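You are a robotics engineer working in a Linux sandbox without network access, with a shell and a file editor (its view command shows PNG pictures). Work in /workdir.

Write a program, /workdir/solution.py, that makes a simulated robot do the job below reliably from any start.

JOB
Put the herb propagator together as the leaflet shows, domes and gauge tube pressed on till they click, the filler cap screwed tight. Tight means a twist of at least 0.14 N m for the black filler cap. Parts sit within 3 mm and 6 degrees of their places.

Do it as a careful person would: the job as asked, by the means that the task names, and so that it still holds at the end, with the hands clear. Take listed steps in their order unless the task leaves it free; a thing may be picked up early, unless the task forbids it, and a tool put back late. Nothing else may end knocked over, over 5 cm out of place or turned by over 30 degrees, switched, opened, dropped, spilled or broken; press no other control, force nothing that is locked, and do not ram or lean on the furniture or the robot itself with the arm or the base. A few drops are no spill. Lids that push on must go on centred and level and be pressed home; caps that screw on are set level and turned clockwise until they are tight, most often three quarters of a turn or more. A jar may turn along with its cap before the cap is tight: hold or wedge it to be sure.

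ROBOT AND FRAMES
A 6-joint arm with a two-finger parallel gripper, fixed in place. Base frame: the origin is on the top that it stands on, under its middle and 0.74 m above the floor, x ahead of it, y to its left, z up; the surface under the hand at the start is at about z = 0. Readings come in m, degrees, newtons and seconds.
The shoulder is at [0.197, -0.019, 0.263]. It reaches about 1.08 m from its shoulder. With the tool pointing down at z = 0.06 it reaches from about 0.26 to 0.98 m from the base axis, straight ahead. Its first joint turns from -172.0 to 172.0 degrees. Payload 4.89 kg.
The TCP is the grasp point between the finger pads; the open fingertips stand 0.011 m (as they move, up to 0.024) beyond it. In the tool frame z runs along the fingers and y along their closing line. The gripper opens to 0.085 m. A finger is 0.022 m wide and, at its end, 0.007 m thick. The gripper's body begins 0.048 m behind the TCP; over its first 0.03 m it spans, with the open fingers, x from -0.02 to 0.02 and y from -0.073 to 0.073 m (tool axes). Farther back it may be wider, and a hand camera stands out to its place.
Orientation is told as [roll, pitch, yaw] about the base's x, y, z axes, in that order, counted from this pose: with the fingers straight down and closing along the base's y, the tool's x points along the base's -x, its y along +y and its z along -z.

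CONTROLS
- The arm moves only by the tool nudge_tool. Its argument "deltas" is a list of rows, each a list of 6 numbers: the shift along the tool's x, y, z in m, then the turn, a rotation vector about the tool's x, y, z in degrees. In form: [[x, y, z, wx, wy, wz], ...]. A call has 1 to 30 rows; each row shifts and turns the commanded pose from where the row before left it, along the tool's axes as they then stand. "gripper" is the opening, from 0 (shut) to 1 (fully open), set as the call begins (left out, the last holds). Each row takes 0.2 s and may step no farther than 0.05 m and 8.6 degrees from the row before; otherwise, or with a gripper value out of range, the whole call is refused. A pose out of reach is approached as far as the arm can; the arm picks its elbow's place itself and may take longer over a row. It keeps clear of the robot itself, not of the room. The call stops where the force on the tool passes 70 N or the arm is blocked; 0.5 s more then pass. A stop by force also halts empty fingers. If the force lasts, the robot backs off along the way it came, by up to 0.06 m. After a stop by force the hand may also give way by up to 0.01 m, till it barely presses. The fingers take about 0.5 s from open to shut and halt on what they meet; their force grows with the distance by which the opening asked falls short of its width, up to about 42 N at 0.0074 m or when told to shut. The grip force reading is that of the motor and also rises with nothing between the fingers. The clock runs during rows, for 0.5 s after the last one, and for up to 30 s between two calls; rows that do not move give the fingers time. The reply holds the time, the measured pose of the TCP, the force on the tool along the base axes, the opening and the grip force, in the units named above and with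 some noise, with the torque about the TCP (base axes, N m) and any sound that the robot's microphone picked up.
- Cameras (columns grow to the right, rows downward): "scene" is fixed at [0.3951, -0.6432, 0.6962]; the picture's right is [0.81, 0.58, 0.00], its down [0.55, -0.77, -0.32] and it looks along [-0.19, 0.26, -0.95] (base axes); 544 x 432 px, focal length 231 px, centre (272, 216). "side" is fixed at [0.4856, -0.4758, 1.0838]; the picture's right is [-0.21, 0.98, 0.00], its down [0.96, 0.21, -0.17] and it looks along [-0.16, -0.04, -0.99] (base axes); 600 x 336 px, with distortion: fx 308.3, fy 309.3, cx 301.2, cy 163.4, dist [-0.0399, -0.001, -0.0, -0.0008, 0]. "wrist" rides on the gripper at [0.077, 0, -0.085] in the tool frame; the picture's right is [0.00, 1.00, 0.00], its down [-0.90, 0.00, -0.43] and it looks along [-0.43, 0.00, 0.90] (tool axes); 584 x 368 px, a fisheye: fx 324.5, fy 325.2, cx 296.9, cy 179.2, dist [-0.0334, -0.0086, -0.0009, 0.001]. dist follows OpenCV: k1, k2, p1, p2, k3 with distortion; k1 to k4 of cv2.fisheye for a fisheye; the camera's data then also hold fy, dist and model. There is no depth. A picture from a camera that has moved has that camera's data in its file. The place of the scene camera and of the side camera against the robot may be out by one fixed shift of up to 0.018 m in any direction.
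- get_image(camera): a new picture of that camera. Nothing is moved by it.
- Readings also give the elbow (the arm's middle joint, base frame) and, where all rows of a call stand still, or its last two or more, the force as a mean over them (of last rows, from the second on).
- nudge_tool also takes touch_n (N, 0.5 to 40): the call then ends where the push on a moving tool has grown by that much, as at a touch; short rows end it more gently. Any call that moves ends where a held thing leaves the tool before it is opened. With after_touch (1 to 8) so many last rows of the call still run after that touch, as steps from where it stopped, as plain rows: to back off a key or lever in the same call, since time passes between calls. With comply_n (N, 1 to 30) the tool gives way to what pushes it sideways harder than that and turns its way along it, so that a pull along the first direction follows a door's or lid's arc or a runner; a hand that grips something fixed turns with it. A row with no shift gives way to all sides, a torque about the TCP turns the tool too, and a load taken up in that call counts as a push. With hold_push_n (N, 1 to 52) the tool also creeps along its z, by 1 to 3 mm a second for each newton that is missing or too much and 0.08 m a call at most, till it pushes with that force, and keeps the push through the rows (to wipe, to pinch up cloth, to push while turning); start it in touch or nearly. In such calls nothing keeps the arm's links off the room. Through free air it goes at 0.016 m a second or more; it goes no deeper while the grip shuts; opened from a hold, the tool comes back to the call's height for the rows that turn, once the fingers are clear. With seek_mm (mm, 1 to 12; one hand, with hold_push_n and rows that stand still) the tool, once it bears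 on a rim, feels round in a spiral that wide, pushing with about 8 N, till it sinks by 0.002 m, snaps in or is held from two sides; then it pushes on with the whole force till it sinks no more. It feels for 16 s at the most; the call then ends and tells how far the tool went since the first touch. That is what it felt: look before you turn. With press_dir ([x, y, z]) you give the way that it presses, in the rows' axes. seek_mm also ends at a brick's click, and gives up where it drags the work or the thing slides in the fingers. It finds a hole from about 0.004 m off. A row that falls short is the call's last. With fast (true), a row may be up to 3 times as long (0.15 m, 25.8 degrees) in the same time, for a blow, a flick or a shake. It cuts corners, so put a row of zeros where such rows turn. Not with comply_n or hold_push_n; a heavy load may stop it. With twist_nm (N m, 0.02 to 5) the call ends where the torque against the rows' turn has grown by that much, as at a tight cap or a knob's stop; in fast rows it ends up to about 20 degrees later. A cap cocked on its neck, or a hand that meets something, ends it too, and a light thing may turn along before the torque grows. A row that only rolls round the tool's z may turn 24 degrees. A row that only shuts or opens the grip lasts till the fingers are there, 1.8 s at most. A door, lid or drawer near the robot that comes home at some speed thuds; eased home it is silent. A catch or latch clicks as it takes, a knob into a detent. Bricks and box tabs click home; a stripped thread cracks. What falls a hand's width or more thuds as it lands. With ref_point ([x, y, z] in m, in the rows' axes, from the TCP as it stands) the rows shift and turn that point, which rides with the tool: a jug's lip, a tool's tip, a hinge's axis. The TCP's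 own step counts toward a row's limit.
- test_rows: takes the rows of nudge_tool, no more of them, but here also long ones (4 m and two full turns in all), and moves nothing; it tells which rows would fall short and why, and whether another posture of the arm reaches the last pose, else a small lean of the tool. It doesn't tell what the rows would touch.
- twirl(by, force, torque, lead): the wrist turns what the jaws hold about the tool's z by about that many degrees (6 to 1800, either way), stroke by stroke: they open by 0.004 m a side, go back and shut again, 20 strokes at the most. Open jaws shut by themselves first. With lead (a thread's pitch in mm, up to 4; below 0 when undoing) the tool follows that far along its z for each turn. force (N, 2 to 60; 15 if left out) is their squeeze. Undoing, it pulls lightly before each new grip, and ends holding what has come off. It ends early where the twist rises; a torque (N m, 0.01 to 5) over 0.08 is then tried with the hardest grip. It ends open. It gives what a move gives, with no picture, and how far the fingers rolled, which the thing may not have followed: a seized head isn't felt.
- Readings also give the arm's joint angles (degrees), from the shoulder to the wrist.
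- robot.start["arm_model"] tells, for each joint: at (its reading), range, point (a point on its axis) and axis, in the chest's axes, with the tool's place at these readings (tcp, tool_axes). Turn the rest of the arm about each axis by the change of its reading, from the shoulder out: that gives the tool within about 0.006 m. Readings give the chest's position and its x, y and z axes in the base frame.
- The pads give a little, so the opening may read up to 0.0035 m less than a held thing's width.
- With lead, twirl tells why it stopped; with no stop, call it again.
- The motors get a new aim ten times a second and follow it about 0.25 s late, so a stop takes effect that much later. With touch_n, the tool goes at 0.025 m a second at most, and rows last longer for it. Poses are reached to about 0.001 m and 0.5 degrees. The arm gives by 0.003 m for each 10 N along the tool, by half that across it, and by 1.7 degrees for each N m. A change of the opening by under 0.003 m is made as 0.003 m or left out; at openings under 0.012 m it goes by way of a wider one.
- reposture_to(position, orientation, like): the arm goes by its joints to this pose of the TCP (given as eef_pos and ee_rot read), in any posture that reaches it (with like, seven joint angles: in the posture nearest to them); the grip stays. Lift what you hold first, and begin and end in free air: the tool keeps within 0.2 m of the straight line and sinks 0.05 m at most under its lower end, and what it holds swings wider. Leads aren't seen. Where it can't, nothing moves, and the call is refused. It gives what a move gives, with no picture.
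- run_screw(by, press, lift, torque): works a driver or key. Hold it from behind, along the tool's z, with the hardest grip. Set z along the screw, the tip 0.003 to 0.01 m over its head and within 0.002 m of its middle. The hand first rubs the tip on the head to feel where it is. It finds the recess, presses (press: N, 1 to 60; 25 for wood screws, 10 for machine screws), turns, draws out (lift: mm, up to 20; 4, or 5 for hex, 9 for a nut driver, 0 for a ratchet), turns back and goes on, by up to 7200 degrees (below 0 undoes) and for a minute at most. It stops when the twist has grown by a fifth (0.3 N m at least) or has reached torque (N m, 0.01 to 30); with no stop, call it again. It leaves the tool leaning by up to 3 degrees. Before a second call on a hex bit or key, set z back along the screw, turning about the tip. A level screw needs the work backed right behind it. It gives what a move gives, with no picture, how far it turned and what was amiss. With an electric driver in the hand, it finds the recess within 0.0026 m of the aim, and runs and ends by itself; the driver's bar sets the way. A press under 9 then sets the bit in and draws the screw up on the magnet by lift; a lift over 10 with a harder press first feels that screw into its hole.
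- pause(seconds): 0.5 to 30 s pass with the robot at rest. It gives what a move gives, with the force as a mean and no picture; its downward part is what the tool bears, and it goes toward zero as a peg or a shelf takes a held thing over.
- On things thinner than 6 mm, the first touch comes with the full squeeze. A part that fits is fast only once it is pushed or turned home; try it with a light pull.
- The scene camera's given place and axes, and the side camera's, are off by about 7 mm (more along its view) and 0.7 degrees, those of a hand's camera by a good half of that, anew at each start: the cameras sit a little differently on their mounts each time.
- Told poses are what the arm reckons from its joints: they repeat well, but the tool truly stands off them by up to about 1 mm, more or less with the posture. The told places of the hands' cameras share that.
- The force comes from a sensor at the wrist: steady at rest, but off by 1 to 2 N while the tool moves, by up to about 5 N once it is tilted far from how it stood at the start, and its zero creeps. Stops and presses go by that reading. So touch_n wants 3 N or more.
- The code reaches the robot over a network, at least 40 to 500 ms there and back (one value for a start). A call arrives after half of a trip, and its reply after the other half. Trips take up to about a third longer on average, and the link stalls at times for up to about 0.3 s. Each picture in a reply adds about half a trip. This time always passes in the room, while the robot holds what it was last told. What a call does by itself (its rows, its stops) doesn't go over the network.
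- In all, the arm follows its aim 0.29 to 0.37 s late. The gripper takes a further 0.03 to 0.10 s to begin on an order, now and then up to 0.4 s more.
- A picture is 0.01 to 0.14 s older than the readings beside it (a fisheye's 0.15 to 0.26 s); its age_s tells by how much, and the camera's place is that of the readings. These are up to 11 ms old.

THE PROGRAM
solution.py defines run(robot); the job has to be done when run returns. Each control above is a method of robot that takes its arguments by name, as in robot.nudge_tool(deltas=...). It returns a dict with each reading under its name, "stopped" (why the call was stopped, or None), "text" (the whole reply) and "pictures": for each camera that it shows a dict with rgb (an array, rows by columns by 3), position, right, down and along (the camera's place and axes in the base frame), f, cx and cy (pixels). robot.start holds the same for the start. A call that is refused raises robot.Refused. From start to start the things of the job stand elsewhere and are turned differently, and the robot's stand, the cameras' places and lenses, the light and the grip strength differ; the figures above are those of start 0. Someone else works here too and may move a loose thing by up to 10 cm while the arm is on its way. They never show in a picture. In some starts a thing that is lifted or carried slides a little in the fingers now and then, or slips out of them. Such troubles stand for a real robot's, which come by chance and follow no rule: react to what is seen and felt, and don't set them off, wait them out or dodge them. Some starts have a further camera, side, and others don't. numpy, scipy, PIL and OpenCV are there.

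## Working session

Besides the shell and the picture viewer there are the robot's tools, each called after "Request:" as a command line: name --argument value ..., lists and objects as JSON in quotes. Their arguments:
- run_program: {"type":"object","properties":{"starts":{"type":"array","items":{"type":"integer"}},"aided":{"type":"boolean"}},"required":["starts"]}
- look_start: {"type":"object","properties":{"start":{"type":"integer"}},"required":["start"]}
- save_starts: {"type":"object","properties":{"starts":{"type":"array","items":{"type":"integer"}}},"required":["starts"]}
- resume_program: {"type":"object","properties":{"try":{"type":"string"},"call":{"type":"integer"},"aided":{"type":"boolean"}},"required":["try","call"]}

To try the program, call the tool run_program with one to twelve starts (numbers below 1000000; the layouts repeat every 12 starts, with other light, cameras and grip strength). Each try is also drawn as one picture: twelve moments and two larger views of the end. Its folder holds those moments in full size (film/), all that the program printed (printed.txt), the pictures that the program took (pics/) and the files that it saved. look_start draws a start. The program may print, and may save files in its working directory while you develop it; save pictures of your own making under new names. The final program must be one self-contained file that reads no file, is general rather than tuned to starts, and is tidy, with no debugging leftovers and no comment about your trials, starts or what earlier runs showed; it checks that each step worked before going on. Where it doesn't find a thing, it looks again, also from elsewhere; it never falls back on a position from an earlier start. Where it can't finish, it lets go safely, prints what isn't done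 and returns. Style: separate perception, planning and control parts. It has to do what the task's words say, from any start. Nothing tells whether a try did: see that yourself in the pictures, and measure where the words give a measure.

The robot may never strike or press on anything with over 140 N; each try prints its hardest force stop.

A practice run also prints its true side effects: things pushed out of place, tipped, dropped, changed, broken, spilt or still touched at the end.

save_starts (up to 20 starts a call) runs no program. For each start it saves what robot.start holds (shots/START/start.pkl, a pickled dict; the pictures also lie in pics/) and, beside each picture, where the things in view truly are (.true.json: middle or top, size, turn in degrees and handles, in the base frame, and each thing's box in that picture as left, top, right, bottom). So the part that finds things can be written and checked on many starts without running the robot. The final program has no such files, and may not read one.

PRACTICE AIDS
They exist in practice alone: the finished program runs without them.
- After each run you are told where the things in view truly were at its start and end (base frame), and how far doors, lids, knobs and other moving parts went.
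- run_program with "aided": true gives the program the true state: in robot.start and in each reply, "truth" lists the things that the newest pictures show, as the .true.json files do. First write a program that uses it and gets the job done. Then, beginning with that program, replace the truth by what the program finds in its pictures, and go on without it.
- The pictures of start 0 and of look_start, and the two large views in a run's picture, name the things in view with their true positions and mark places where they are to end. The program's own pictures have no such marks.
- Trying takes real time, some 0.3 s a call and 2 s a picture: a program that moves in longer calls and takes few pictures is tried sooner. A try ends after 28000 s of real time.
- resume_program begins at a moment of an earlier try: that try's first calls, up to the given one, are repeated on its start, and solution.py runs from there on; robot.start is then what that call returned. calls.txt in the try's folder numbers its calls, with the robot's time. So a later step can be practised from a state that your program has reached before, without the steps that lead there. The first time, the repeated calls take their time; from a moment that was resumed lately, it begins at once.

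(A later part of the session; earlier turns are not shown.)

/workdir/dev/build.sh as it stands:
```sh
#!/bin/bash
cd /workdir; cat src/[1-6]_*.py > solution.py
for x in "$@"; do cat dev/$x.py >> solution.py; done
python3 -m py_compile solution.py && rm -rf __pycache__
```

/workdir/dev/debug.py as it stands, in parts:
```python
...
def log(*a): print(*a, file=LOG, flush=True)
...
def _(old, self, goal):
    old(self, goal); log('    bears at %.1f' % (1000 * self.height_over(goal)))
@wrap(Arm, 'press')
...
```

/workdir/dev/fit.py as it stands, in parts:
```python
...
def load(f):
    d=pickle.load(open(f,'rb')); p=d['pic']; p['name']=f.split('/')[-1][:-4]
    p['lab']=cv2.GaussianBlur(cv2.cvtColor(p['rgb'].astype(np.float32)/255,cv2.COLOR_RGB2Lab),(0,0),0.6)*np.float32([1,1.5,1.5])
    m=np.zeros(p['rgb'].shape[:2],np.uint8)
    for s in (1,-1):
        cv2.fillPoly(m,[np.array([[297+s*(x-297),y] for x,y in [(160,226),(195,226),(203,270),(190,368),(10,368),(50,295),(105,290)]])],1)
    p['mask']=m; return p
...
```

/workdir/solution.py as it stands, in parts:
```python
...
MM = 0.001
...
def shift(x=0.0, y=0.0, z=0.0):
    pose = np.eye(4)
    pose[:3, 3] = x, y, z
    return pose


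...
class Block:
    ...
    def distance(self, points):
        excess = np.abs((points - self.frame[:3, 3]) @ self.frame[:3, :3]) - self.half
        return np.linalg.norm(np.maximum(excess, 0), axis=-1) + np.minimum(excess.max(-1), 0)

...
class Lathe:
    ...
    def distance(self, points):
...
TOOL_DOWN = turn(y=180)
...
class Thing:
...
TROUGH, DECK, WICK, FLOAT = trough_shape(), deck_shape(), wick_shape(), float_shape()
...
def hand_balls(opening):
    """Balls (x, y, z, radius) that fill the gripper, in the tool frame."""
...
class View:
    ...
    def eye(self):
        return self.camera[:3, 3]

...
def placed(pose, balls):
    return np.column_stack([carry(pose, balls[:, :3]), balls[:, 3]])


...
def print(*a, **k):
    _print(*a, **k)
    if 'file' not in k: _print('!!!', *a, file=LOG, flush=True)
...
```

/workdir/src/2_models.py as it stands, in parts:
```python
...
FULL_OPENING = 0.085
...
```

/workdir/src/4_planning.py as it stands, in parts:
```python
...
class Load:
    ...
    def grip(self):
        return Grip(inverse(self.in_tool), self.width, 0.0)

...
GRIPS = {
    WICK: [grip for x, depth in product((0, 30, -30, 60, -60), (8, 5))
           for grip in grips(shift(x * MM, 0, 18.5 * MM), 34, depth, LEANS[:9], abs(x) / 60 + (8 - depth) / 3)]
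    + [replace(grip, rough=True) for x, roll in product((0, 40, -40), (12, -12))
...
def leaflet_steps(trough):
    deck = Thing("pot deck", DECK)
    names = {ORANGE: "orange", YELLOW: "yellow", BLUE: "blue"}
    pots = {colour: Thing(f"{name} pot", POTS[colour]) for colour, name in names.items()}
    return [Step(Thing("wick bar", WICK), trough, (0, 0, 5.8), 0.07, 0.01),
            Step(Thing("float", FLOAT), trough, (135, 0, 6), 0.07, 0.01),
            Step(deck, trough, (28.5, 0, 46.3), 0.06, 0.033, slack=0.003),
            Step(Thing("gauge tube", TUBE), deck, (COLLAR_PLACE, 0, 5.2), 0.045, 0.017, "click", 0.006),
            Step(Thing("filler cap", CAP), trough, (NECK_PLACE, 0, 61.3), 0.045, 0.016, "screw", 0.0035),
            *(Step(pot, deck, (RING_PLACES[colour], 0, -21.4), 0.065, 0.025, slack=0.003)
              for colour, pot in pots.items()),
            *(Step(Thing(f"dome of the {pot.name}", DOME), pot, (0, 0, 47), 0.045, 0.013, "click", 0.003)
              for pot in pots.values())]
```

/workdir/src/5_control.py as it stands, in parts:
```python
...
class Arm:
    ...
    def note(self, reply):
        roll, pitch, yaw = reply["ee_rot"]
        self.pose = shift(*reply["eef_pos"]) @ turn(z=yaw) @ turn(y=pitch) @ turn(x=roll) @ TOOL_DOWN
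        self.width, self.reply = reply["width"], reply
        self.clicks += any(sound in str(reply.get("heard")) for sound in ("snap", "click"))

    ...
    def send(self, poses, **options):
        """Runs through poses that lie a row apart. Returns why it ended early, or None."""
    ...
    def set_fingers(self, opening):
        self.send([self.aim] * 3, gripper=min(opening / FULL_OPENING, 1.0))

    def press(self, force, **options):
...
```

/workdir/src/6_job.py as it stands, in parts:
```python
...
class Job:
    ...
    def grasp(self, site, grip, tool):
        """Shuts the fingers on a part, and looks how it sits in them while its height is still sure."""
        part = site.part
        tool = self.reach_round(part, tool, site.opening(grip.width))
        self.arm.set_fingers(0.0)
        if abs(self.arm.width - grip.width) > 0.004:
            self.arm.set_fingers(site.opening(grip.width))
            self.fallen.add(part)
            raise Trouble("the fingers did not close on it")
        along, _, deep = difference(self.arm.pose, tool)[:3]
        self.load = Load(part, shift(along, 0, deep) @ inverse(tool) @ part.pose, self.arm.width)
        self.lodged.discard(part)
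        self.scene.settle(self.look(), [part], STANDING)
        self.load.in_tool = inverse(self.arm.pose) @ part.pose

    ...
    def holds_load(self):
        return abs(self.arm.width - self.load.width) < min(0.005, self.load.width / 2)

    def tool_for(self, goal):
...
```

```bash
cd /workdir && cat runs/026_start36/log.txt | cut -c1-150 | grep -v "stop: stopped"
```

```text
at 3 w51.9 ff 0.0 F [0.0, -0.1, 0.2] z36.7 None t76.7
  shut w31.9 ff 27.4 F [0.3, 0.1, 0.5] z36.7 None t80.4
at 2 w51.9 ff 0.1 F [0.4, 0.0, 0.1] z35.9 None t83.9
  shut w31.9 ff 27.9 F [0.6, 0.3, 0.5] z36.1 None t87.6
at 1 w51.9 ff 0.1 F [0.2, 0.6, 0.0] z34.7 None t91.0
  shut w31.9 ff 27.9 F [0.8, 0.1, 1.4] z35.4 None t94.7
at -1 w51.9 ff 0.0 F [0.0, -0.2, 0.1] z32.4 None t98.1
  shut w33.9 ff 27.9 F [0.5, 0.0, 0.6] z32.5 None t101.8
at -2 w51.9 ff 0.1 F [0.4, 0.1, 0.1] z31.4 None t105.2
  shut w33.9 ff 27.8 F [0.0, 0.1, 0.4] z31.5 None t108.9
at -3 w51.9 ff 0.0 F [0.5, 0.7, 0.2] z30.4 None t112.3
  shut w33.9 ff 28.2 F [0.6, 0.4, 0.1] z30.6 None t116.0
at -4 w51.9 ff 0.0 F [-0.2, 0.3, 0.3] z29.5 None t119.5
  shut w33.9 ff 27.7 F [0.3, 0.6, 0.8] z29.7 None t123.1
at -5 w51.9 ff 0.2 F [0.1, 0.0, 0.2] z28.7 None t126.5
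  shut w33.9 ff 28.0 F [0.2, 0.2, 0.3] z28.8 None t130.2
    stop: row 16: touch by as much as was asked; the co | heard None (265.8 -517.1 34.6 | h86.5 lean0.1) [-0.7, -0.1, 0.5] w33.9
rim 0 0.034 tip z 11.2
    stop: row 16: touch by as much as was asked; the co | heard None (267.4 -476.9 34.5 | h86.5 lean0.1) [-0.1, 0.1, 0.5] w33.9
rim 40 0.034 tip z 11.1
    stop: row 16: touch by as much as was asked; the co | heard None (261.3 -587.0 34.2 | h86.5 lean0.0) [0.0, 0.1, 1.0] w33.9
rim -70 0.034 tip z 10.8
    stop: row 15: touch by as much as was asked; the co | heard None (265.4 -516.6 35.5 | h86.5 lean0.1) [-0.2, -0.2, 0.4] w42.0
rim 0 0.042 tip z 13.1
    stop: row 3: the force on the tool passed its limit | heard None (264.6 -517.6 59.8 | h86.6 lean0.2) [-0.4, 1.6, 4.5] w51.9
```

```bash
cd /workdir && dev/build.sh && cat > /tmp/a.py <<'E'
import sys; sys.path.insert(0,'/workdir')
from solution import *
tr=Thing('t',TROUGH,np.eye(4))
for w in (0.032,0.034,0.038,0.040,0.042,0.052):
    out=[]
    for z in (33,35.5,37,40,59.8):
        b=placed(shift(0,0,z*MM)@TOOL_DOWN,hand_balls(w)); g=tr.distance(b[:,:3])-b[:,3]; i=g.argmin(); out.append('%.1f@(%.0f,%.0f)'%(g[i]*1000,b[i,1]*1000,b[i,2]*1000))
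    print(w,out)
E
python3 /tmp/a.py
```

```text
0.032 ['-3.9@(-41,60)', '-1.5@(-41,63)', '-0.0@(-41,64)', '2.9@(-41,67)', '8.2@(-24,50)']
0.034 ['-3.9@(-42,61)', '-1.5@(-42,63)', '0.0@(-42,65)', '3.0@(-42,68)', '7.3@(-25,50)']
0.038 ['-3.5@(-44,61)', '-1.0@(-44,64)', '0.5@(-44,65)', '3.2@(-28,46)', '5.7@(-27,51)']
0.04 ['-3.3@(-46,61)', '-0.9@(-40,62)', '0.4@(-40,63)', '2.2@(-29,46)', '4.9@(-28,51)']
0.042 ['-3.2@(-40,59)', '-1.1@(-40,62)', '0.3@(-40,63)', '1.2@(-30,46)', '4.2@(-29,51)']
0.052 ['-3.8@(-35,41)', '-3.8@(-35,43)', '-3.8@(-35,45)', '-3.2@(-35,41)', '2.4@(-34,53)']
```

```bash
cd /workdir && for s in 38 40 42 47; do echo "-- $s"; grep "    fit" runs/024_start$s/log.txt | awk '{for(i=1;i<=NF;i++) if(substr($i,1,1)==">" && substr($i,2)+0<0.62) print}' | cut -c5-130; done
```

```text
-- 38
fit yellow pot 1 0.60/0.65 >0.60 0.2 0.2 -0.0 err[0.6 0.7 -0.1] tilt0
fit orange pot 1 0.45 >0.45 -0.0 -0.1 0.0 err[-0.4 0.8 -0.1] tilt0
fit yellow pot 1 0.23 >0.23 -0.0 0.0 0.0 err[1.0 0.7 -0.1] tilt0
fit blue pot 1 0.44 >0.44 -0.0 0.0 -0.0 err[0.1 0.4 -0.1] tilt0
-- 40
fit float 1 0.60/0.62/0.69/0.83 >0.60 0.0 -0.0 0.0 -0.0 -0.0 -0.0 err[0.1 -0.4 -1.3] tilt0
fit gauge tube 1 0.60/0.63 >0.60 0.1 0.6 0.0 err[0.5 -0.8 -0.7] tilt90
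fit gauge tube 1 0.53/0.52 >0.53 -0.1 0.2 0.0 err[0.6 -0.7 -0.7] tilt90
fit orange pot 1 0.44 >0.44 0.1 -0.0 -0.0 err[-0.5 -0.3 -0.1] tilt0
fit yellow pot 1 0.50 >0.50 0.0 0.0 -0.0 err[1.6 -0.2 -0.1] tilt0
fit dome blue pot 1 0.42/0.40/0.55/0.53 >0.42 0.0 -0.0 0.1 0.0 0.0 -0.0 err[-0.1 0.2 -0.1] tilt1
fit blue pot 1 0.00 >0.00 0.0 0.0 0.0 err[-0.1 -0.6 -0.1] tilt0
-- 42
fit orange pot 1 0.15 >0.15 0.0 0.0 -0.0 err[0.1 -0.1 -0.1] tilt0
fit dome yellow pot 1 0.61/0.60/0.68/0.72 >0.61 -0.0 0.0 -0.2 -0.0 -0.0 -0.0 err[0.9 0.0 0.2] tilt0
fit yellow pot 1 0.45 >0.45 0.1 -0.1 -0.0 err[0.1 0.4 -0.1] tilt0
fit blue pot 1 0.52 >0.52 0.1 0.0 -0.0 err[-0.6 0.4 -0.1] tilt0
-- 47
fit trough 3 0.59/0.56 >0.59 0.8 -0.2 -0.0 err[-0.2 -1.0 0.1] tilt0
fit gauge tube 1 0.38/0.48 >0.38 0.0 0.0 -0.0 err[-0.1 -0.1 -0.7] tilt90
fit gauge tube 1 0.45/0.49 >0.45 -0.1 -0.6 -0.0 err[-0.9 -0.8 -0.7] tilt90
fit gauge tube 1 0.23/0.40 >0.40 -0.0 0.0 0.0 err[-0.9 -0.8 -0.7] tilt90
fit gauge tube 1 0.28/0.33 >0.28 0.0 0.0 0.0 err[-1.3 -0.2 -0.5] tilt89
fit dome orange pot 1 0.61/0.59/0.59/0.60 >0.61 0.0 0.0 -0.3 -0.0 0.0 -0.0 err[-0.2 0.4 0.1] tilt0
fit orange pot 1 0.43 >0.43 0.0 -0.0 -0.0 err[-0.4 0.4 -0.1] tilt0
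fit yellow pot 1 0.38 >0.38 0.0 0.0 0.0 err[-0.4 -0.3 -0.1] tilt0
fit blue pot 1 0.33 >0.33 -0.0 0.0 -0.0 err[0.0 -1.3 -0.1] tilt0
```

```bash
cd /workdir && for s in 38 40 42 47; do echo "-- $s"; grep "^==\|bears\|press\|!!!" runs/024_start$s/log.txt | sed -e 's/ call.*//' -e 's/    bears at//' -e 's/    press \([0-9]*\) .*/P\1/' -e 's/dome of the/dome/' | tr '\n' ' ' | cut -c1-900; echo; done
```

```text
-- 38
== wick bar !!! wick bar: the arm stopped on its way (stopped in row 6: the held thing left the tool; the commanded pose is now the measured one)  0.1 == float  2.8  2.9  5.1  2.6  4.8  2.8  5.3  2.5 P10 == pot deck  -0.3 == gauge tube  -0.4  1.9 P20 == filler cap  -0.4 == orange pot  -0.4 == yellow pot  2.3 == blue pot  0.4 == dome orange pot  5.2  4.4  5.4  5.5  5.6  5.7  4.7  5.1 P10 P20 == dome yellow pot  4.5  2.5 P20 == dome blue pot !!! dome blue pot: it met something above its seat  0.3 P20 !!! The propagator is put together. 

-- 40
== wick bar  -0.0 == float  2.5  5.0  2.5  5.4  2.6  5.5  2.5  2.6 P10 == pot deck  0.2 == gauge tube  2.5  1.7 P20 == filler cap  1.1 == orange pot  0.4 == yellow pot  0.6 == blue pot  0.1 == dome orange pot  4.9  2.4 P20 == dome yellow pot  3.6  1.7 P20 == dome blue pot  1.9 P20 !!! The propagator is put together. 

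-- 42
== wick bar  1.4 == float  2.4  2.1  5.7  2.0 == pot deck  9.0  0.3 == gauge tube  1.8 P20 == filler cap !!! filler cap: the trough is no longer where it was  1.0 == orange pot  0.7 == yellow pot  0.3 == blue pot  0.0 == dome orange pot  1.9 P20 == dome yellow pot  1.7 P20 == dome blue pot  2.3 P20 !!! The propagator is put together. 

-- 47
== wick bar  1.6 == float  1.8 == pot deck  -0.1 == gauge tube !!! gauge tube: it is no longer where it was  0.3  9.3  9.6  10.4  9.6  10.3  10.1  1.6 P20 == filler cap  -0.4 == orange pot  0.1 == yellow pot  0.1 == blue pot  0.1 == dome orange pot  2.1 P20 == dome yellow pot  1.5 P20 == dome blue pot  5.1  2.5 P20 !!! The propagator is put together. 
```

```bash
cd /workdir && sec(){ awk -v p="== $2" 'index($0,"==")==1{on=index($0,p)==1} on' runs/$1/log.txt | sed -e 's/stop: row [0-9]*: touch by as much as was asked; the co | heard/T/' -e 's/dome of the/dome/' -e 's/  */ /g' -e 's/ real[0-9]*//' | cut -c1-140; }; cat > dev/sec.sh <<'E'
#!/bin/bash
awk -v p="== $2" 'index($0,"==")==1{on=index($0,p)==1} on' /workdir/runs/$1/log.txt | sed -e 's/stop: row [0-9]*: touch by as much as was asked; the co | heard/T/' -e 's/dome of the/dome/' -e 's/  */ /g' -e 's/ real[0-9]*//' | cut -c1-140
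E
chmod +x dev/sec.sh; sec 024_start40 float | tail -38
```

```text
 fit gauge tube 1 0.93 >0.93 -0.2 0.1 0.0 err[-0.4 -1.5 -0.7] tilt90
 fit filler cap 1 0.88 >0.88 0.8 -0.2 -0.0 err[-1.1 -0.3 0.0] tilt0
 grasp float 1 (283.7 -132.9 73.0 | h135.0 lean10.0) gap22.8
 look 17 (287.2 -137.2 107.7 | h134.9 lean9.9) call 60 t106
 fit float 1 0.91 >0.91 0.6 0.1 -0.0 err[0.7 -0.1 -1.0] tilt0
 look 18 (284.2 -132.7 73.0 | h134.9 lean10.0) call 62 t109
 fit float 1 0.94 >0.94 0.1 0.3 -0.0 err[0.7 0.2 -1.0] tilt0
 look 19 (284.2 -132.7 73.0 | h134.9 lean9.9) call 64 t111
 fit float 1 0.84 >0.84 0.1 0.1 0.0 err[0.7 0.0 -1.0] tilt0
 width 5.6
 look 20 (418.4 -140.5 149.7 | h-178.9 lean9.9) call 67 t115
 INHAND float moved(tool) [ 0.3 0.4 -1.3] tilt 0 vs 0 w5.6
 fit float 1 0.60/0.62/0.69/0.83 >0.60 0.0 -0.0 0.0 -0.0 -0.0 -0.0 err[0.1 -0.4 -1.3] tilt0
 fit trough 2 0.89 >0.89 0.2 0.1 0.0 err[0.8 -0.6 0.1] tilt0
 look 21 (418.9 -140.5 88.8 | h-178.9 lean10.0) call 73 t123
 INHAND float moved(tool) [ 0.8 -0.6 -1.1] tilt 0 vs 0 w5.6
 fit float 1 0.46/0.71/0.74/0.71 >0.71 0.0 -0.0 2.2 -0.0 0.0 -0.0 err[0.6 0.6 1.0] tilt0
 fit trough 2 0.86 >0.86 0.3 0.1 -0.0 err[1.0 -0.5 0.1] tilt0
 T None (420.3 -140.1 79.3 | h-178.9 lean9.9) [-0.7, 0.0, 0.0] w5.6
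 bears at 2.5
 stop: row 6: touch by as much as was asked; the com | heard None (418.4 -140.2 81.8 | h-178.8 lean10.2) [0.1, 0.6, -1.0] w5.6
 bears at 5.0
 T None (420.7 -140.8 79.3 | h-178.8 lean10.3) [-1.2, 0.6, 0.7] w5.6
 bears at 2.5
 stop: row 5: touch by as much as was asked; the com | heard None (418.7 -141.7 82.2 | h-179.3 lean10.2) [-0.8, 0.5, 0.0] w5.6
 bears at 5.4
 T None (420.1 -138.9 79.4 | h-178.9 lean10.3) [-1.1, 0.4, -0.1] w5.6
 bears at 2.6
 stop: row 4: touch by as much as was asked; the com | heard None (420.1 -141.3 82.3 | h-178.9 lean10.4) [-0.7, 0.8, 0.2] w5.6
 bears at 5.5
 T None (419.0 -139.0 79.3 | h-179.4 lean10.4) [-1.1, 0.1, 0.3] w5.6
 bears at 2.5
 stop: row 9: touch by as much as was asked; the com | heard None (419.3 -140.3 79.4 | h-178.8 lean10.2) [-1.1, 0.2, 0.4] w5.6
 bears at 2.6
 press 10 {'seek_mm': 4} [ 0. -0.5 -1.5] [-1.24, 0.91, 7.41]
 look 22 (433.8 -140.2 156.5 | h-178.3 lean10.0) call 125 t219
 fit trough 2 0.78/0.78 >0.78 -0.3 -0.2 0.1 err[0.8 -0.7 0.1] tilt0
 fit float 1 0.76/0.84 >0.76 0.5 -0.6 -0.0 err[0.2 -0.0 -1.0] tilt0
```

```bash
cd /workdir && dev/sec.sh 024_start38 "dome of the orange" | grep -v "^ T\|^ stop" | tail -32; echo; dev/sec.sh 024_start38 "dome of the blue" | tail -42
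```

```text
 fit trough 4 0.95 >0.95 -0.1 -0.1 0.0 err[-0.5 -0.0 0.1] tilt0
 fit pot deck 5 0.77/0.77 >0.77 -0.0 0.0 0.0 err[-1.1 0.4 -0.2] tilt0
 fit orange pot 1 0.64 >0.64 0.1 -0.1 -0.0 err[0.7 0.4 -0.1] tilt0
 look 80 (142.9 482.6 162.4 | h-121.1 lean0.4) call 353 t626
 INHAND dome orange pot moved(tool) [ 0.4 0. -0.3] tilt 0 vs 0 w13.7
 fit dome orange pot 1 0.62/0.62/0.78/0.76 >0.78 -0.5 -0.9 0.1 -1.6 0.9 -0.0 err[-0.6 -0.6 0.4] tilt0
 fit trough 9 0.89 >0.89 -0.2 -0.1 0.0 err[-0.7 -0.2 0.1] tilt0
 fit trough 4 0.87 >0.87 -0.0 -0.1 -0.0 err[-0.7 -0.3 0.1] tilt0
 fit pot deck 5 0.84/0.84 >0.84 -0.0 0.0 0.0 err[-1.3 0.3 -0.2] tilt0
 fit orange pot 1 0.82 >0.82 0.0 -0.0 -0.0 err[0.6 0.3 -0.1] tilt0
 look 81 (142.7 482.3 162.4 | h-121.1 lean2.2) call 356 t629
 INHAND dome orange pot moved(tool) [ 0.8 0.5 -0.3] tilt 2 vs 2 w13.7
 fit dome orange pot 1 0.64/0.62/0.69/0.70 >0.64 0.0 0.0 0.3 -0.0 0.0 -0.0 err[-0.0 -0.6 0.7] tilt2
 fit trough 9 0.87 >0.87 0.3 0.1 0.0 err[-0.4 -0.2 0.1] tilt0
 fit trough 4 0.88 >0.88 0.0 -0.0 0.0 err[-0.4 -0.2 0.1] tilt0
 fit pot deck 5 0.86/0.86 >0.86 0.0 0.0 -0.0 err[-1.0 0.4 -0.2] tilt0
 fit orange pot 1 0.84 >0.84 -0.1 -0.0 0.0 err[0.8 0.3 -0.1] tilt0
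 bears at 5.2
 bears at 4.4
 bears at 5.4
 bears at 5.5
 bears at 5.6
 bears at 5.7
 bears at 4.7
 bears at 5.1
 press 10 {'seek_mm': 4} [ 2.2 -4.7 -3.6] [-1.01, 0.6, 7.49]
 press 20 {} [-1. 2.4 -1.5] [-3.85, 4.12, 17.9]
 look 82 (142.7 477.6 229.3 | h-120.1 lean1.5) call 402 t723
 fit trough 9 0.69/0.75 >0.69 0.4 -0.4 -0.2 err[0.0 -0.6 0.1] tilt0
 fit trough 4 0.96 >0.96 -0.2 0.2 0.1 err[-0.2 -0.4 0.1] tilt0
 fit pot deck 5 0.74/0.77 >0.74 0.6 -1.1 0.0 err[-1.0 0.9 -0.2] tilt0
 fit orange pot 1 0.45 >0.45 -0.0 -0.1 0.0 err[-0.4 0.8 -0.1] tilt0

 fit trough 4 0.93 >0.93 0.0 0.0 0.0 err[1.4 -0.1 0.1] tilt0
 fit pot deck 7 0.71/0.74 >0.71 0.0 0.0 -0.0 err[0.8 0.9 -0.2] tilt0
 fit blue pot 1 0.79 >0.79 0.2 0.2 -0.0 err[0.4 0.8 -0.1] tilt0
 stop: row 6: the held thing left the tool; the comm | heard None (147.2 624.9 160.9 | h-105.5 lean0.5) [-0.2, -0.2, 0.2] w0.0
!!! dome blue pot: it met something above its seat
 look 95 (138.0 610.8 217.9 | h-119.8 lean0.6) call 457 t805
 fit trough 11 0.74/0.75 >0.74 -0.2 -0.3 0.0 err[1.2 -0.4 0.1] tilt0
 fit trough 4 0.95 >0.95 0.0 -0.1 0.0 err[1.2 -0.5 0.1] tilt0
 fit pot deck 7 0.68/0.69 >0.68 -0.0 -0.0 -0.0 err[0.5 0.6 -0.2] tilt0
 fit dome blue pot 1 0.81/0.82 >0.81 0.1 -0.4 0.0 0.0 0.0 0.0 err[0.5 0.4 -1.1] tilt0
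 grasp dome blue pot 0 (147.5 625.4 148.9 | h-105.8 lean0.0) gap15.7
 look 96 (147.2 625.7 183.7 | h-105.9 lean0.6) call 461 t812
 fit dome blue pot 1 0.75/0.76 >0.75 0.2 -0.1 0.0 err[0.7 0.4 -1.1] tilt0
 look 97 (147.8 624.9 148.5 | h-105.9 lean0.6) call 463 t814
 fit dome blue pot 1 0.65/0.62 >0.65 0.1 0.1 0.0 err[0.8 0.4 -1.1] tilt0
 look 98 (147.8 624.9 148.7 | h-105.4 lean0.6) call 465 t816
 fit dome blue pot 1 0.68/0.68 >0.68 -0.0 0.5 -0.0 err[0.1 0.4 -1.1] tilt0
 width 13.7
 look 99 (146.3 624.9 193.6 | h-105.4 lean0.6) call 468 t818
 INHAND dome blue pot moved(tool) [ 0.6 0.5 -1.2] tilt 0 vs 1 w13.7
 fit dome blue pot 1 0.58/0.65/0.73/0.79 >0.65 0.0 -0.0 0.3 -0.0 0.0 -0.0 err[0.6 0.4 -0.9] tilt0
 fit trough 11 0.81/0.81 >0.81 0.4 -0.2 0.0 err[1.6 -0.7 0.1] tilt0
 fit trough 4 0.93 >0.93 0.0 0.0 0.0 err[1.6 -0.7 0.1] tilt0
 fit pot deck 7 0.76/0.77 >0.76 -0.0 -0.0 0.0 err[0.9 0.4 -0.2] tilt0
 fit blue pot 1 0.83 >0.83 0.2 0.1 -0.0 err[0.7 0.4 -0.1] tilt0
 look 100 (147.4 623.5 161.5 | h-105.4 lean0.1) call 474 t828
 INHAND dome blue pot moved(tool) [ 0.6 0.4 -1.3] tilt 1 vs 0 w13.7
 fit dome blue pot 1 0.68/0.68/0.68/0.68 >0.68 0.0 -0.0 0.1 -0.0 0.0 -0.0 err[0.6 0.4 -0.9] tilt1
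 fit trough 11 0.83/0.83 >0.83 0.0 0.0 -0.0 err[1.6 -0.6 0.1] tilt0
 fit trough 4 0.92 >0.92 -0.0 0.1 0.0 err[1.6 -0.6 0.1] tilt0
 fit pot deck 7 0.78/0.79 >0.78 0.0 -0.0 -0.0 err[0.9 0.5 -0.2] tilt0
 fit blue pot 1 0.84 >0.84 0.1 -0.0 0.0 err[0.9 0.4 -0.1] tilt0
 T None (147.5 624.8 148.6 | h-105.5 lean0.1) [0.2, -0.3, 0.8] w13.7
 bears at 0.3
 stop: None | heard snap (147.7 625.1 147.2 | h-105.5 lean0.3) [-3.1, -3.6, 19.5] w13.7
 press 20 {} [ 0.2 0.3 -1.4] [-2.73, -3.34, 17.62]
 look 101 (147.6 624.2 227.2 | h-105.5 lean0.3) call 485 t850
 fit trough 11 0.77/0.78 >0.77 0.3 -0.0 -0.0 err[1.9 -0.6 0.1] tilt0
 fit trough 4 0.94 >0.94 0.1 0.1 0.0 err[1.9 -0.4 0.1] tilt0
 fit pot deck 7 0.71/0.74 >0.71 -0.1 -0.1 -0.0 err[1.2 0.4 -0.2] tilt0
 fit blue pot 1 0.44 >0.44 -0.0 0.0 -0.0 err[0.1 0.4 -0.1] tilt0
!!! The propagator is put together.
```

```bash
cd /workdir && dev/sec.sh 024_start42 "filler" | head -32 | tail -24; echo; dev/sec.sh 024_start47 "gauge" | grep -v "^ T\|^ stop" | head -70
```

```text
 look 42 (206.9 -126.5 31.3 | h135.1 lean30.0) call 174 t368
 fit filler cap 1 0.83 >0.83 -0.1 0.4 0.0 err[0.6 0.1 -0.0] tilt0
 width 35.5
 look 43 (684.2 -52.8 137.3 | h161.2 lean29.9) call 177 t375
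 INHAND filler cap moved(tool) [-0.2 -0.9 -0.2] tilt 0 vs 0 w35.5
 fit filler cap 1 0.75/0.75/0.83 >0.75 0.0 -0.0 0.3 0.0 0.0 0.0 err[0.1 1.0 0.3] tilt0
 fit trough 5 0.26/0.84 >0.84 -4.4 5.3 1.1 err[-1.7 2.0 0.1] tilt0
 fit trough 3 0.91 >0.91 0.5 -0.5 -0.1 err[-1.2 1.5 0.1] tilt0
 fit pot deck 2 0.91 >0.91 -0.1 0.1 0.0 err[-0.8 2.7 -0.2] tilt0
 look 44 (547.3 -106.5 369.6 | h17.2 lean0.2) call 180 t382
 INHAND filler cap moved(tool) [ 0.5 -0.1 0.6] tilt 30 vs 30 w35.5
 look 45 (547.3 -106.4 369.9 | h107.0 lean0.2) call 183 t387
 INHAND filler cap moved(tool) [ 0.2 0. -0.1] tilt 30 vs 30 w35.5
 look 46 (547.4 -106.3 369.5 | h-163.0 lean0.1) call 186 t393
 INHAND filler cap moved(tool) [ 0.2 -0.3 0.5] tilt 30 vs 30 w35.5
 look 47 (547.4 -106.3 369.7 | h-73.0 lean0.1) call 189 t398
 INHAND filler cap moved(tool) [ 0.5 -0.2 0.7] tilt 30 vs 30 w35.5
 search pot deck 0.70 (522.3 -120.7 46.3 | h-152.9 lean0.0) err[0.3 1.3 -0.2] tilt0 2.6s
!!! filler cap: the trough is no longer where it was
 look 48 (680.2 -46.9 136.9 | h162.3 lean30.0) call 193 t409
 INHAND filler cap moved(tool) [-0.5 -0.7 0.4] tilt 0 vs 0 w35.5
 fit filler cap 1 0.83/0.83 >0.83 0.0 -0.0 -0.0 0.0 0.0 0.0 err[0.0 0.7 0.9] tilt0
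 fit trough 5 0.93 >0.93 -1.3 1.3 0.1 err[-1.3 1.3 0.1] tilt0
 fit trough 3 0.92 >0.92 -0.2 -0.1 -0.0 err[-1.4 1.3 0.1] tilt0

== gauge tube call 107
 look 30 (206.6 -171.5 104.6 | h166.5 lean22.2) call 109 t172
 search gauge tube 0.92 (198.5 -147.1 12.3 | h-145.9 lean90.0) err[-0.1 -0.1 -0.7] tilt90 0.3s
 fit filler cap 1 0.13/0.90 >0.90 -2.0 -2.0 0.0 err[-1.5 -0.4 0.0] tilt0
 grasp gauge tube 31 (189.5 -159.9 33.0 | h42.6 lean33.2) gap1.9
 look 31 (208.3 -156.6 62.7 | h42.6 lean33.3) call 113 t182
 fit gauge tube 1 0.38/0.48 >0.38 0.0 0.0 -0.0 err[-0.1 -0.1 -0.7] tilt90
!!! gauge tube: it is no longer where it was
 look 32 (204.7 -184.4 123.9 | h40.2 lean18.8) call 117 t188
 search gauge tube 0.89 (198.0 -147.3 12.3 | h-146.4 lean90.0) err[-0.8 -0.2 -0.7] tilt90 0.3s
 fit dome yellow pot 1 0.90 >0.90 -1.6 -1.5 -0.0 err[-0.8 -1.7 0.0] tilt0
 grasp gauge tube 31 (188.9 -160.0 33.0 | h42.1 lean33.2) gap1.9
 look 33 (207.3 -156.8 62.6 | h42.0 lean33.2) call 121 t196
 fit gauge tube 1 0.45/0.49 >0.45 -0.1 -0.6 -0.0 err[-0.9 -0.8 -0.7] tilt90
 look 34 (188.7 -159.9 33.4 | h42.0 lean33.2) call 123 t199
 fit gauge tube 1 0.23/0.40 >0.40 -0.0 0.0 0.0 err[-0.9 -0.8 -0.7] tilt90
 look 35 (188.8 -159.9 33.4 | h42.0 lean33.2) call 125 t200
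 fit gauge tube 1 0.28/0.33 >0.28 0.0 0.0 0.0 err[-1.3 -0.2 -0.5] tilt89
 width 24.3
 bears at 0.3
 look 36 (180.5 -381.9 127.3 | h90.0 lean0.1) call 133 t218
 search gauge tube 0.94 (183.5 -374.5 12.3 | h-91.7 lean90.0) err[-0.2 -1.5 0.3] tilt90 0.3s
 fit dome orange pot 1 0.31/0.87 >0.87 0.7 -2.5 -0.0 err[0.9 -0.9 0.0] tilt0
 grasp gauge tube 8 (182.2 -420.3 29.1 | h88.3 lean45.0) gap4.7
 look 37 (180.9 -445.3 53.9 | h87.9 lean44.8) call 137 t224
 fit gauge tube 1 0.86 >0.86 0.2 0.7 0.1 err[0.0 -0.8 0.3] tilt90
 look 38 (182.0 -419.9 28.4 | h87.9 lean44.8) call 139 t226
 fit gauge tube 1 0.79/0.77 >0.79 0.2 0.1 0.0 err[0.2 -0.7 0.3] tilt90
 look 39 (182.1 -419.9 28.4 | h87.9 lean44.8) call 141 t228
 fit gauge tube 1 0.80/0.82 >0.80 0.2 0.7 -0.0 err[-0.1 0.0 -0.8] tilt89
 width 24.3
 look 40 (322.6 -364.3 143.6 | h90.6 lean44.9) call 144 t235
 INHAND gauge tube moved(tool) [-0.7 0.1 -2.7] tilt 2 vs 0 w23.9
 fit gauge tube 1 0.20/0.71/0.89 >0.89 -0.1 1.4 2.7 2.6 -0.0 -0.1 err[-0.2 -0.0 0.3] tilt2
 fit trough 4 0.92 >0.92 -0.1 -0.4 0.1 err[-0.2 -1.0 0.1] tilt0
 fit trough 3 0.86/0.88 >0.86 0.1 -0.2 0.0 err[-0.0 -1.2 0.1] tilt0
 fit pot deck 1 0.92 >0.92 -0.1 0.0 0.0 err[-0.4 -0.3 -0.2] tilt0
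 look 41 (322.4 -364.9 111.6 | h90.8 lean47.9) call 150 t243
 INHAND gauge tube moved(tool) [-0.4 -0.7 -1.8] tilt 1 vs 3 w23.9
 fit gauge tube 1 0.78/0.76/0.82 >0.78 -0.0 -0.0 -0.0 0.0 -0.0 -0.0 err[0.5 0.4 1.1] tilt1
 fit trough 4 0.92 >0.92 -0.3 -0.2 0.1 err[-0.3 -1.4 0.1] tilt0
 fit trough 3 0.91 >0.91 0.0 -0.2 -0.0 err[-0.3 -1.6 0.1] tilt0
 fit pot deck 1 0.88 >0.88 -0.1 -0.0 0.0 err[-0.7 -0.6 -0.2] tilt0
 bears at 9.3
 bears at 9.6
 bears at 10.4
 bears at 9.6
 bears at 10.3
 bears at 10.1
 bears at 1.6
 press 20 {} [ 0. 0.6 -1.3] [-4.88, 0.35, 18.12]
 look 42 (321.2 -305.3 148.7 | h90.6 lean47.6) call 193 t313
 fit trough 4 0.80/0.78 >0.80 -0.0 0.2 -0.1 err[-0.4 -1.3 0.1] tilt0
 fit trough 3 0.84/0.83 >0.84 -0.1 0.3 -0.0 err[-0.5 -1.0 0.1] tilt0
 fit pot deck 1 0.77/0.77 >0.77 0.2 -0.1 -0.1 err[-0.5 -0.5 -0.2] tilt0
```

```bash
cd /workdir && dev/sec.sh 024_start38 "dome of the blue" | head -20; echo; dev/sec.sh 024_start42 "gauge" | tail -8; echo; grep -h "INHAND" runs/024_start38/log.txt | cut -c12-100 | awk '{print}' | uniq -w 12
```

```text
== dome blue pot call 434
 look 90 (9.3 783.4 145.8 | h-89.8 lean0.2) call 437 t777
 search dome blue pot 0.76 (12.2 804.0 0.0 | h-0.0 lean0.0) err[0.2 0.0 0.0] tilt0 0.2s
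 grasp dome blue pot 0 (12.2 804.0 77.0 | h-90.0 lean0.0) gap31.6
 look 91 (12.6 804.1 112.0 | h-89.8 lean0.2) call 441 t782
 fit dome blue pot 1 0.75/0.73 >0.75 0.6 0.0 -0.0 err[0.7 0.1 0.0] tilt0
 look 92 (13.0 803.2 76.9 | h-89.8 lean0.2) call 443 t785
 fit dome blue pot 1 0.73/0.70 >0.73 -0.1 -0.2 -0.0 err[0.6 -0.1 0.0] tilt0
 look 93 (13.0 803.1 77.0 | h-89.8 lean0.6) call 445 t786
 fit dome blue pot 1 0.84 >0.84 0.3 0.1 0.0 err[0.5 0.5 0.0] tilt0
 width 13.7
 look 94 (145.7 624.9 195.1 | h-105.5 lean0.5) call 448 t790
 INHAND dome blue pot moved(tool) [0.5 0.4 0.1] tilt 0 vs 0 w13.7
 fit dome blue pot 1 0.54/0.54/0.78/0.76 >0.78 -0.4 0.0 0.7 0.4 0.2 0.0 err[0.1 0.4 0.8] tilt0
 fit trough 11 0.79/0.79 >0.79 0.8 0.2 -0.1 err[1.4 -0.2 0.1] tilt0
 fit trough 4 0.93 >0.93 0.0 0.0 0.0 err[1.4 -0.1 0.1] tilt0
 fit pot deck 7 0.71/0.74 >0.71 0.0 0.0 -0.0 err[0.8 0.9 -0.2] tilt0
 fit blue pot 1 0.79 >0.79 0.2 0.2 -0.0 err[0.4 0.8 -0.1] tilt0
 stop: row 6: the held thing left the tool; the comm | heard None (147.2 624.9 160.9 | h-105.5 lean0.5) [-0.2, -0.2, 0.2] w0.0
!!! dome blue pot: it met something above its seat

 T None (426.2 -155.0 97.2 | h101.9 lean46.8) [0.8, -1.0, -0.1] w24.9
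 bears at 1.8
 stop: None | heard snap (425.5 -154.9 95.4 | h101.5 lean47.6) [-1.7, 0.8, 19.5] w24.9
 press 20 {} [-0.7 0.1 -1.8] [-1.57, 0.59, 18.22]
 look 38 (414.3 -97.2 149.4 | h101.7 lean47.7) call 163 t348
 fit trough 4 0.79/0.75 >0.79 0.0 -0.1 -0.0 err[2.8 -4.1 0.1] tilt0
 fit trough 3 0.75/0.68 >0.75 -0.1 0.7 -0.0 err[2.7 -3.4 0.1] tilt0
 fit pot deck 1 0.77/0.77 >0.77 0.1 -0.2 0.0 err[3.4 -2.3 -0.2] tilt0

wick bar moved(tool) [1.  0.4 2.7] tilt 0 vs 0 w31.9
float moved(tool) [ 1.1  0.3 -1.1] tilt 0 vs 0 w6.1
pot deck moved(tool) [ 0.5 -0.6 -0.1] tilt 1 vs 1 w28.1
gauge tube moved(tool) [ 0.8 -0.3  0.3] tilt 0 vs 1 w24.3
filler cap moved(tool) [ 0.7 -0.4 -0.4] tilt 1 vs 1 w35.7
orange pot moved(tool) [ 1.2 -0.3 -0.3] tilt 0 vs 0 w55.1
yellow pot moved(tool) [-1.   0.5  3.4] tilt 1 vs 0 w54.7
blue pot moved(tool) [ 1.1 -0.2  0.4] tilt 0 vs 0 w55.9
dome of the orange pot moved(tool) [ 0.2  0.5 -0.5] tilt 0 vs 0 w13.7
```

```bash
cd /workdir && dev/sec.sh 024_start42 "gauge" | tail -19 | head -12; python3 - <<'E'
import pickle
for n in range(35,45):
    d=pickle.load(open(f'/workdir/runs/024_start42/v{n:03d}.pkl','rb'))
    print(n,[(t['name'][:12],t['centre'],t.get('turn')) for t in d['truth'] if 'trough' in t['name'] or 'deck' in t['name']])
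E
```

```text
 INHAND gauge tube moved(tool) [ 0.7 -0.8 -1.3] tilt 1 vs 0 w24.9
 fit gauge tube 1 0.47/0.67/0.90 >0.90 -0.2 1.2 1.5 1.6 0.3 0.0 err[0.9 0.0 1.1] tilt1
 fit trough 4 0.57/0.76 >0.76 2.8 -2.7 -0.6 err[3.3 -3.7 0.1] tilt0
 fit trough 3 0.80/0.84 >0.80 -0.3 -0.5 -0.0 err[3.0 -4.2 0.1] tilt0
 fit pot deck 1 0.75/0.77 >0.75 0.2 0.0 0.0 err[3.2 -2.6 -0.2] tilt0
 look 37 (425.9 -154.7 112.4 | h101.9 lean46.7) call 153 t322
 INHAND gauge tube moved(tool) [-0. -0.4 -1.6] tilt 1 vs 2 w24.9
 fit gauge tube 1 0.83/0.83 >0.83 0.0 0.0 0.0 -0.0 0.0 -0.0 err[0.5 0.2 0.5] tilt1
 fit trough 4 0.64/0.62 >0.64 -0.2 -0.1 -0.1 err[2.8 -4.3 0.1] tilt0
 fit trough 3 0.69/0.75 >0.69 -0.0 0.2 0.0 err[2.8 -4.0 0.1] tilt0
 fit pot deck 1 0.63/0.62 >0.63 0.3 -0.3 0.0 err[3.3 -3.0 -0.2] tilt0
 T None (426.2 -155.0 97.2 | h101.9 lean46.8) [0.8, -1.0, -0.1] w24.9
35 [('green herb t', [0.548, -0.108, 0.035], None), ('cream pot de', [0.522, -0.121, 0.056], None)]
36 [('green herb t', [0.548, -0.108, 0.035], None), ('cream pot de', [0.522, -0.121, 0.056], None)]
37 [('green herb t', [0.548, -0.108, 0.035], None), ('cream pot de', [0.522, -0.121, 0.056], None)]
38 [('green herb t', [0.548, -0.108, 0.035], None), ('cream pot de', [0.522, -0.122, 0.056], None)]
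39 [('green herb t', [0.548, -0.108, 0.035], None), ('cream pot de', [0.522, -0.122, 0.056], None)]
40 [('green herb t', [0.548, -0.108, 0.035], None), ('cream pot de', [0.522, -0.122, 0.056], None)]
41 [('green herb t', [0.548, -0.108, 0.035], None), ('cream pot de', [0.522, -0.122, 0.056], None)]
42 [('green herb t', [0.548, -0.108, 0.035], None), ('cream pot de', [0.522, -0.122, 0.056], None)]
43 [('green herb t', [0.548, -0.108, 0.035], None), ('cream pot de', [0.522, -0.122, 0.056], None)]
44 [('green herb t', [0.548, -0.108, 0.035], None), ('cream pot de', [0.522, -0.122, 0.056], None)]
```

```bash
cd /workdir && grep -h -B1 "it is no longer where it was" runs/0*/log.txt | grep -v "^--" | grep "fit\|follow" | cut -c1-130; grep -c "" /dev/null; grep -h "^!!!" runs/01[6-9]*/log.txt runs/02[0-4]*/log.txt | sed 's/^[^:]*: //' | cut -c1-70 | sort | uniq -c | sort -rn
```

```text
    fit gauge tube 1 0.00 [ 0.02  0.    0.    0.   -0.   -0.  ] err[-85.8  14.7  -0.7] tilt90
    fit wick bar 1 0.01 [-0.04  0.12  0.    0.    0.    0.01] err[11.  78.9  0.3] tilt0
    fit gauge tube 1 0.30 [ 0.01 -0.83  0.   -0.   -0.    0.22] err[-0.5 -0.9  0.3] tilt89
    fit gauge tube 1 0.40 [ 0.44 -1.39  0.    0.    0.   -0.14] err[ 0.1 -1.5  0.3] tilt89
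    fit gauge tube 1 0.36 [ 0.25 -1.04  0.   -0.    0.    0.39] err[-0.7 -1.2  0.3] tilt89
    fit gauge tube 1 0.30 [ 0.15 -0.04  0.   -0.   -0.   -0.18] err[-0.6 -0.3  0.3] tilt89
    fit pot deck 1 0.16 [-0.76  1.53  0.    0.    0.    0.34] err[-46.1  37.8  -0.5] tilt0
    fit gauge tube 1 0.38/0.48 >0.38 0.0 0.0 -0.0 err[-0.1 -0.1 -0.7] tilt90
0
     18 it is not to be seen
     13 the arm stopped on its way (out of reach)
     12 !!! The propagator is put together.
     10 there is no clear way to it
      8 there is no place to put it down
      8 it is not to be made out in the fingers
      8 it is no longer where it was
      5 it cannot be brought to its seat in this grip
      4 the wick bar could not be fitted. Not done: wick bar, float, pot deck,
      3 it does not click
      2 the dome of the blue pot could not be fitted. Not done: dome of the bl
      2 the arm stopped on its way (stopped in row 6: the held thing left the 
      2 it has slid too far in the fingers
      2 it does not sit in its place
      2 it does not go into its seat
      1 the trough is no longer where it was
      1 the orange pot could not be fitted. Not done: orange pot, yellow pot, 
      1 the arm stopped on its way (stopped in row 7: the held thing left the 
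      1 it met something above its seat
```

```bash
cd /workdir && python3 - <<'E'
import re
def sub(path, old, new, count=1):
    s=open(path).read(); assert s.count(old)>=1, (path, old); open(path,'w').write(s.replace(old,new,count))
C='src/5_control.py'; J='src/6_job.py'; P='src/3_perception.py'; L='src/4_planning.py'
sub(C,'''        self.width, self.reply = reply["width"], reply
''','''        self.width, self.squeeze, self.reply = reply["width"], reply["finger_force"], reply
''')
sub(C,'''        self.send([self.aim] * 3, gripper=min(opening / FULL_OPENING, 1.0))
''','''        """Opens or shuts the fingers; a stop by force halts them, so they are then told again."""
        for _ in range(3):
            if not self.send([self.aim] * 3, gripper=min(opening / FULL_OPENING, 1.0)):
                break

    def shut(self, width):
        """Shuts the fingers on something of this width, gently, by way of a halt just short of it."""
        self.set_fingers(width + 0.004)
        self.set_fingers(0.0)

    def holds(self, width):
        return self.squeeze > 5 and abs(self.width - width) < min(0.0045, width / 2)
''')
sub(L,'product((0, 30, -30, 60, -60), (8, 5))','product((0, 30, -30, 60, -60), (9.5, 5.5))')
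sub(L,'abs(x) / 60 + (8 - depth) / 3)','abs(x) / 60 + (9.5 - depth) / 3)')
sub(J,'''        self.arm.set_fingers(0.0)
        if abs(self.arm.width - grip.width) > 0.004:
''','''        self.arm.shut(grip.width)
        if not self.arm.holds(grip.width):
''')
sub(J,'''        return abs(self.arm.width - self.load.width) < min(0.005, self.load.width / 2)
''','''        return self.arm.holds(self.load.width)
''')
E
grep -n "" runs/024_start38/log.txt | grep -i "width" | head -20
```

```text
31:    width 31.9
44:    width 31.9
71:    width 6.1
110:    width 28.1
134:    width 25.1
149:    width 24.3
181:    width 35.7
221:    width 55.1
251:    width 55.1
281:    width 55.9
311:    width 13.7
367:    width 13.7
403:    width 13.7
425:    width 13.7
```

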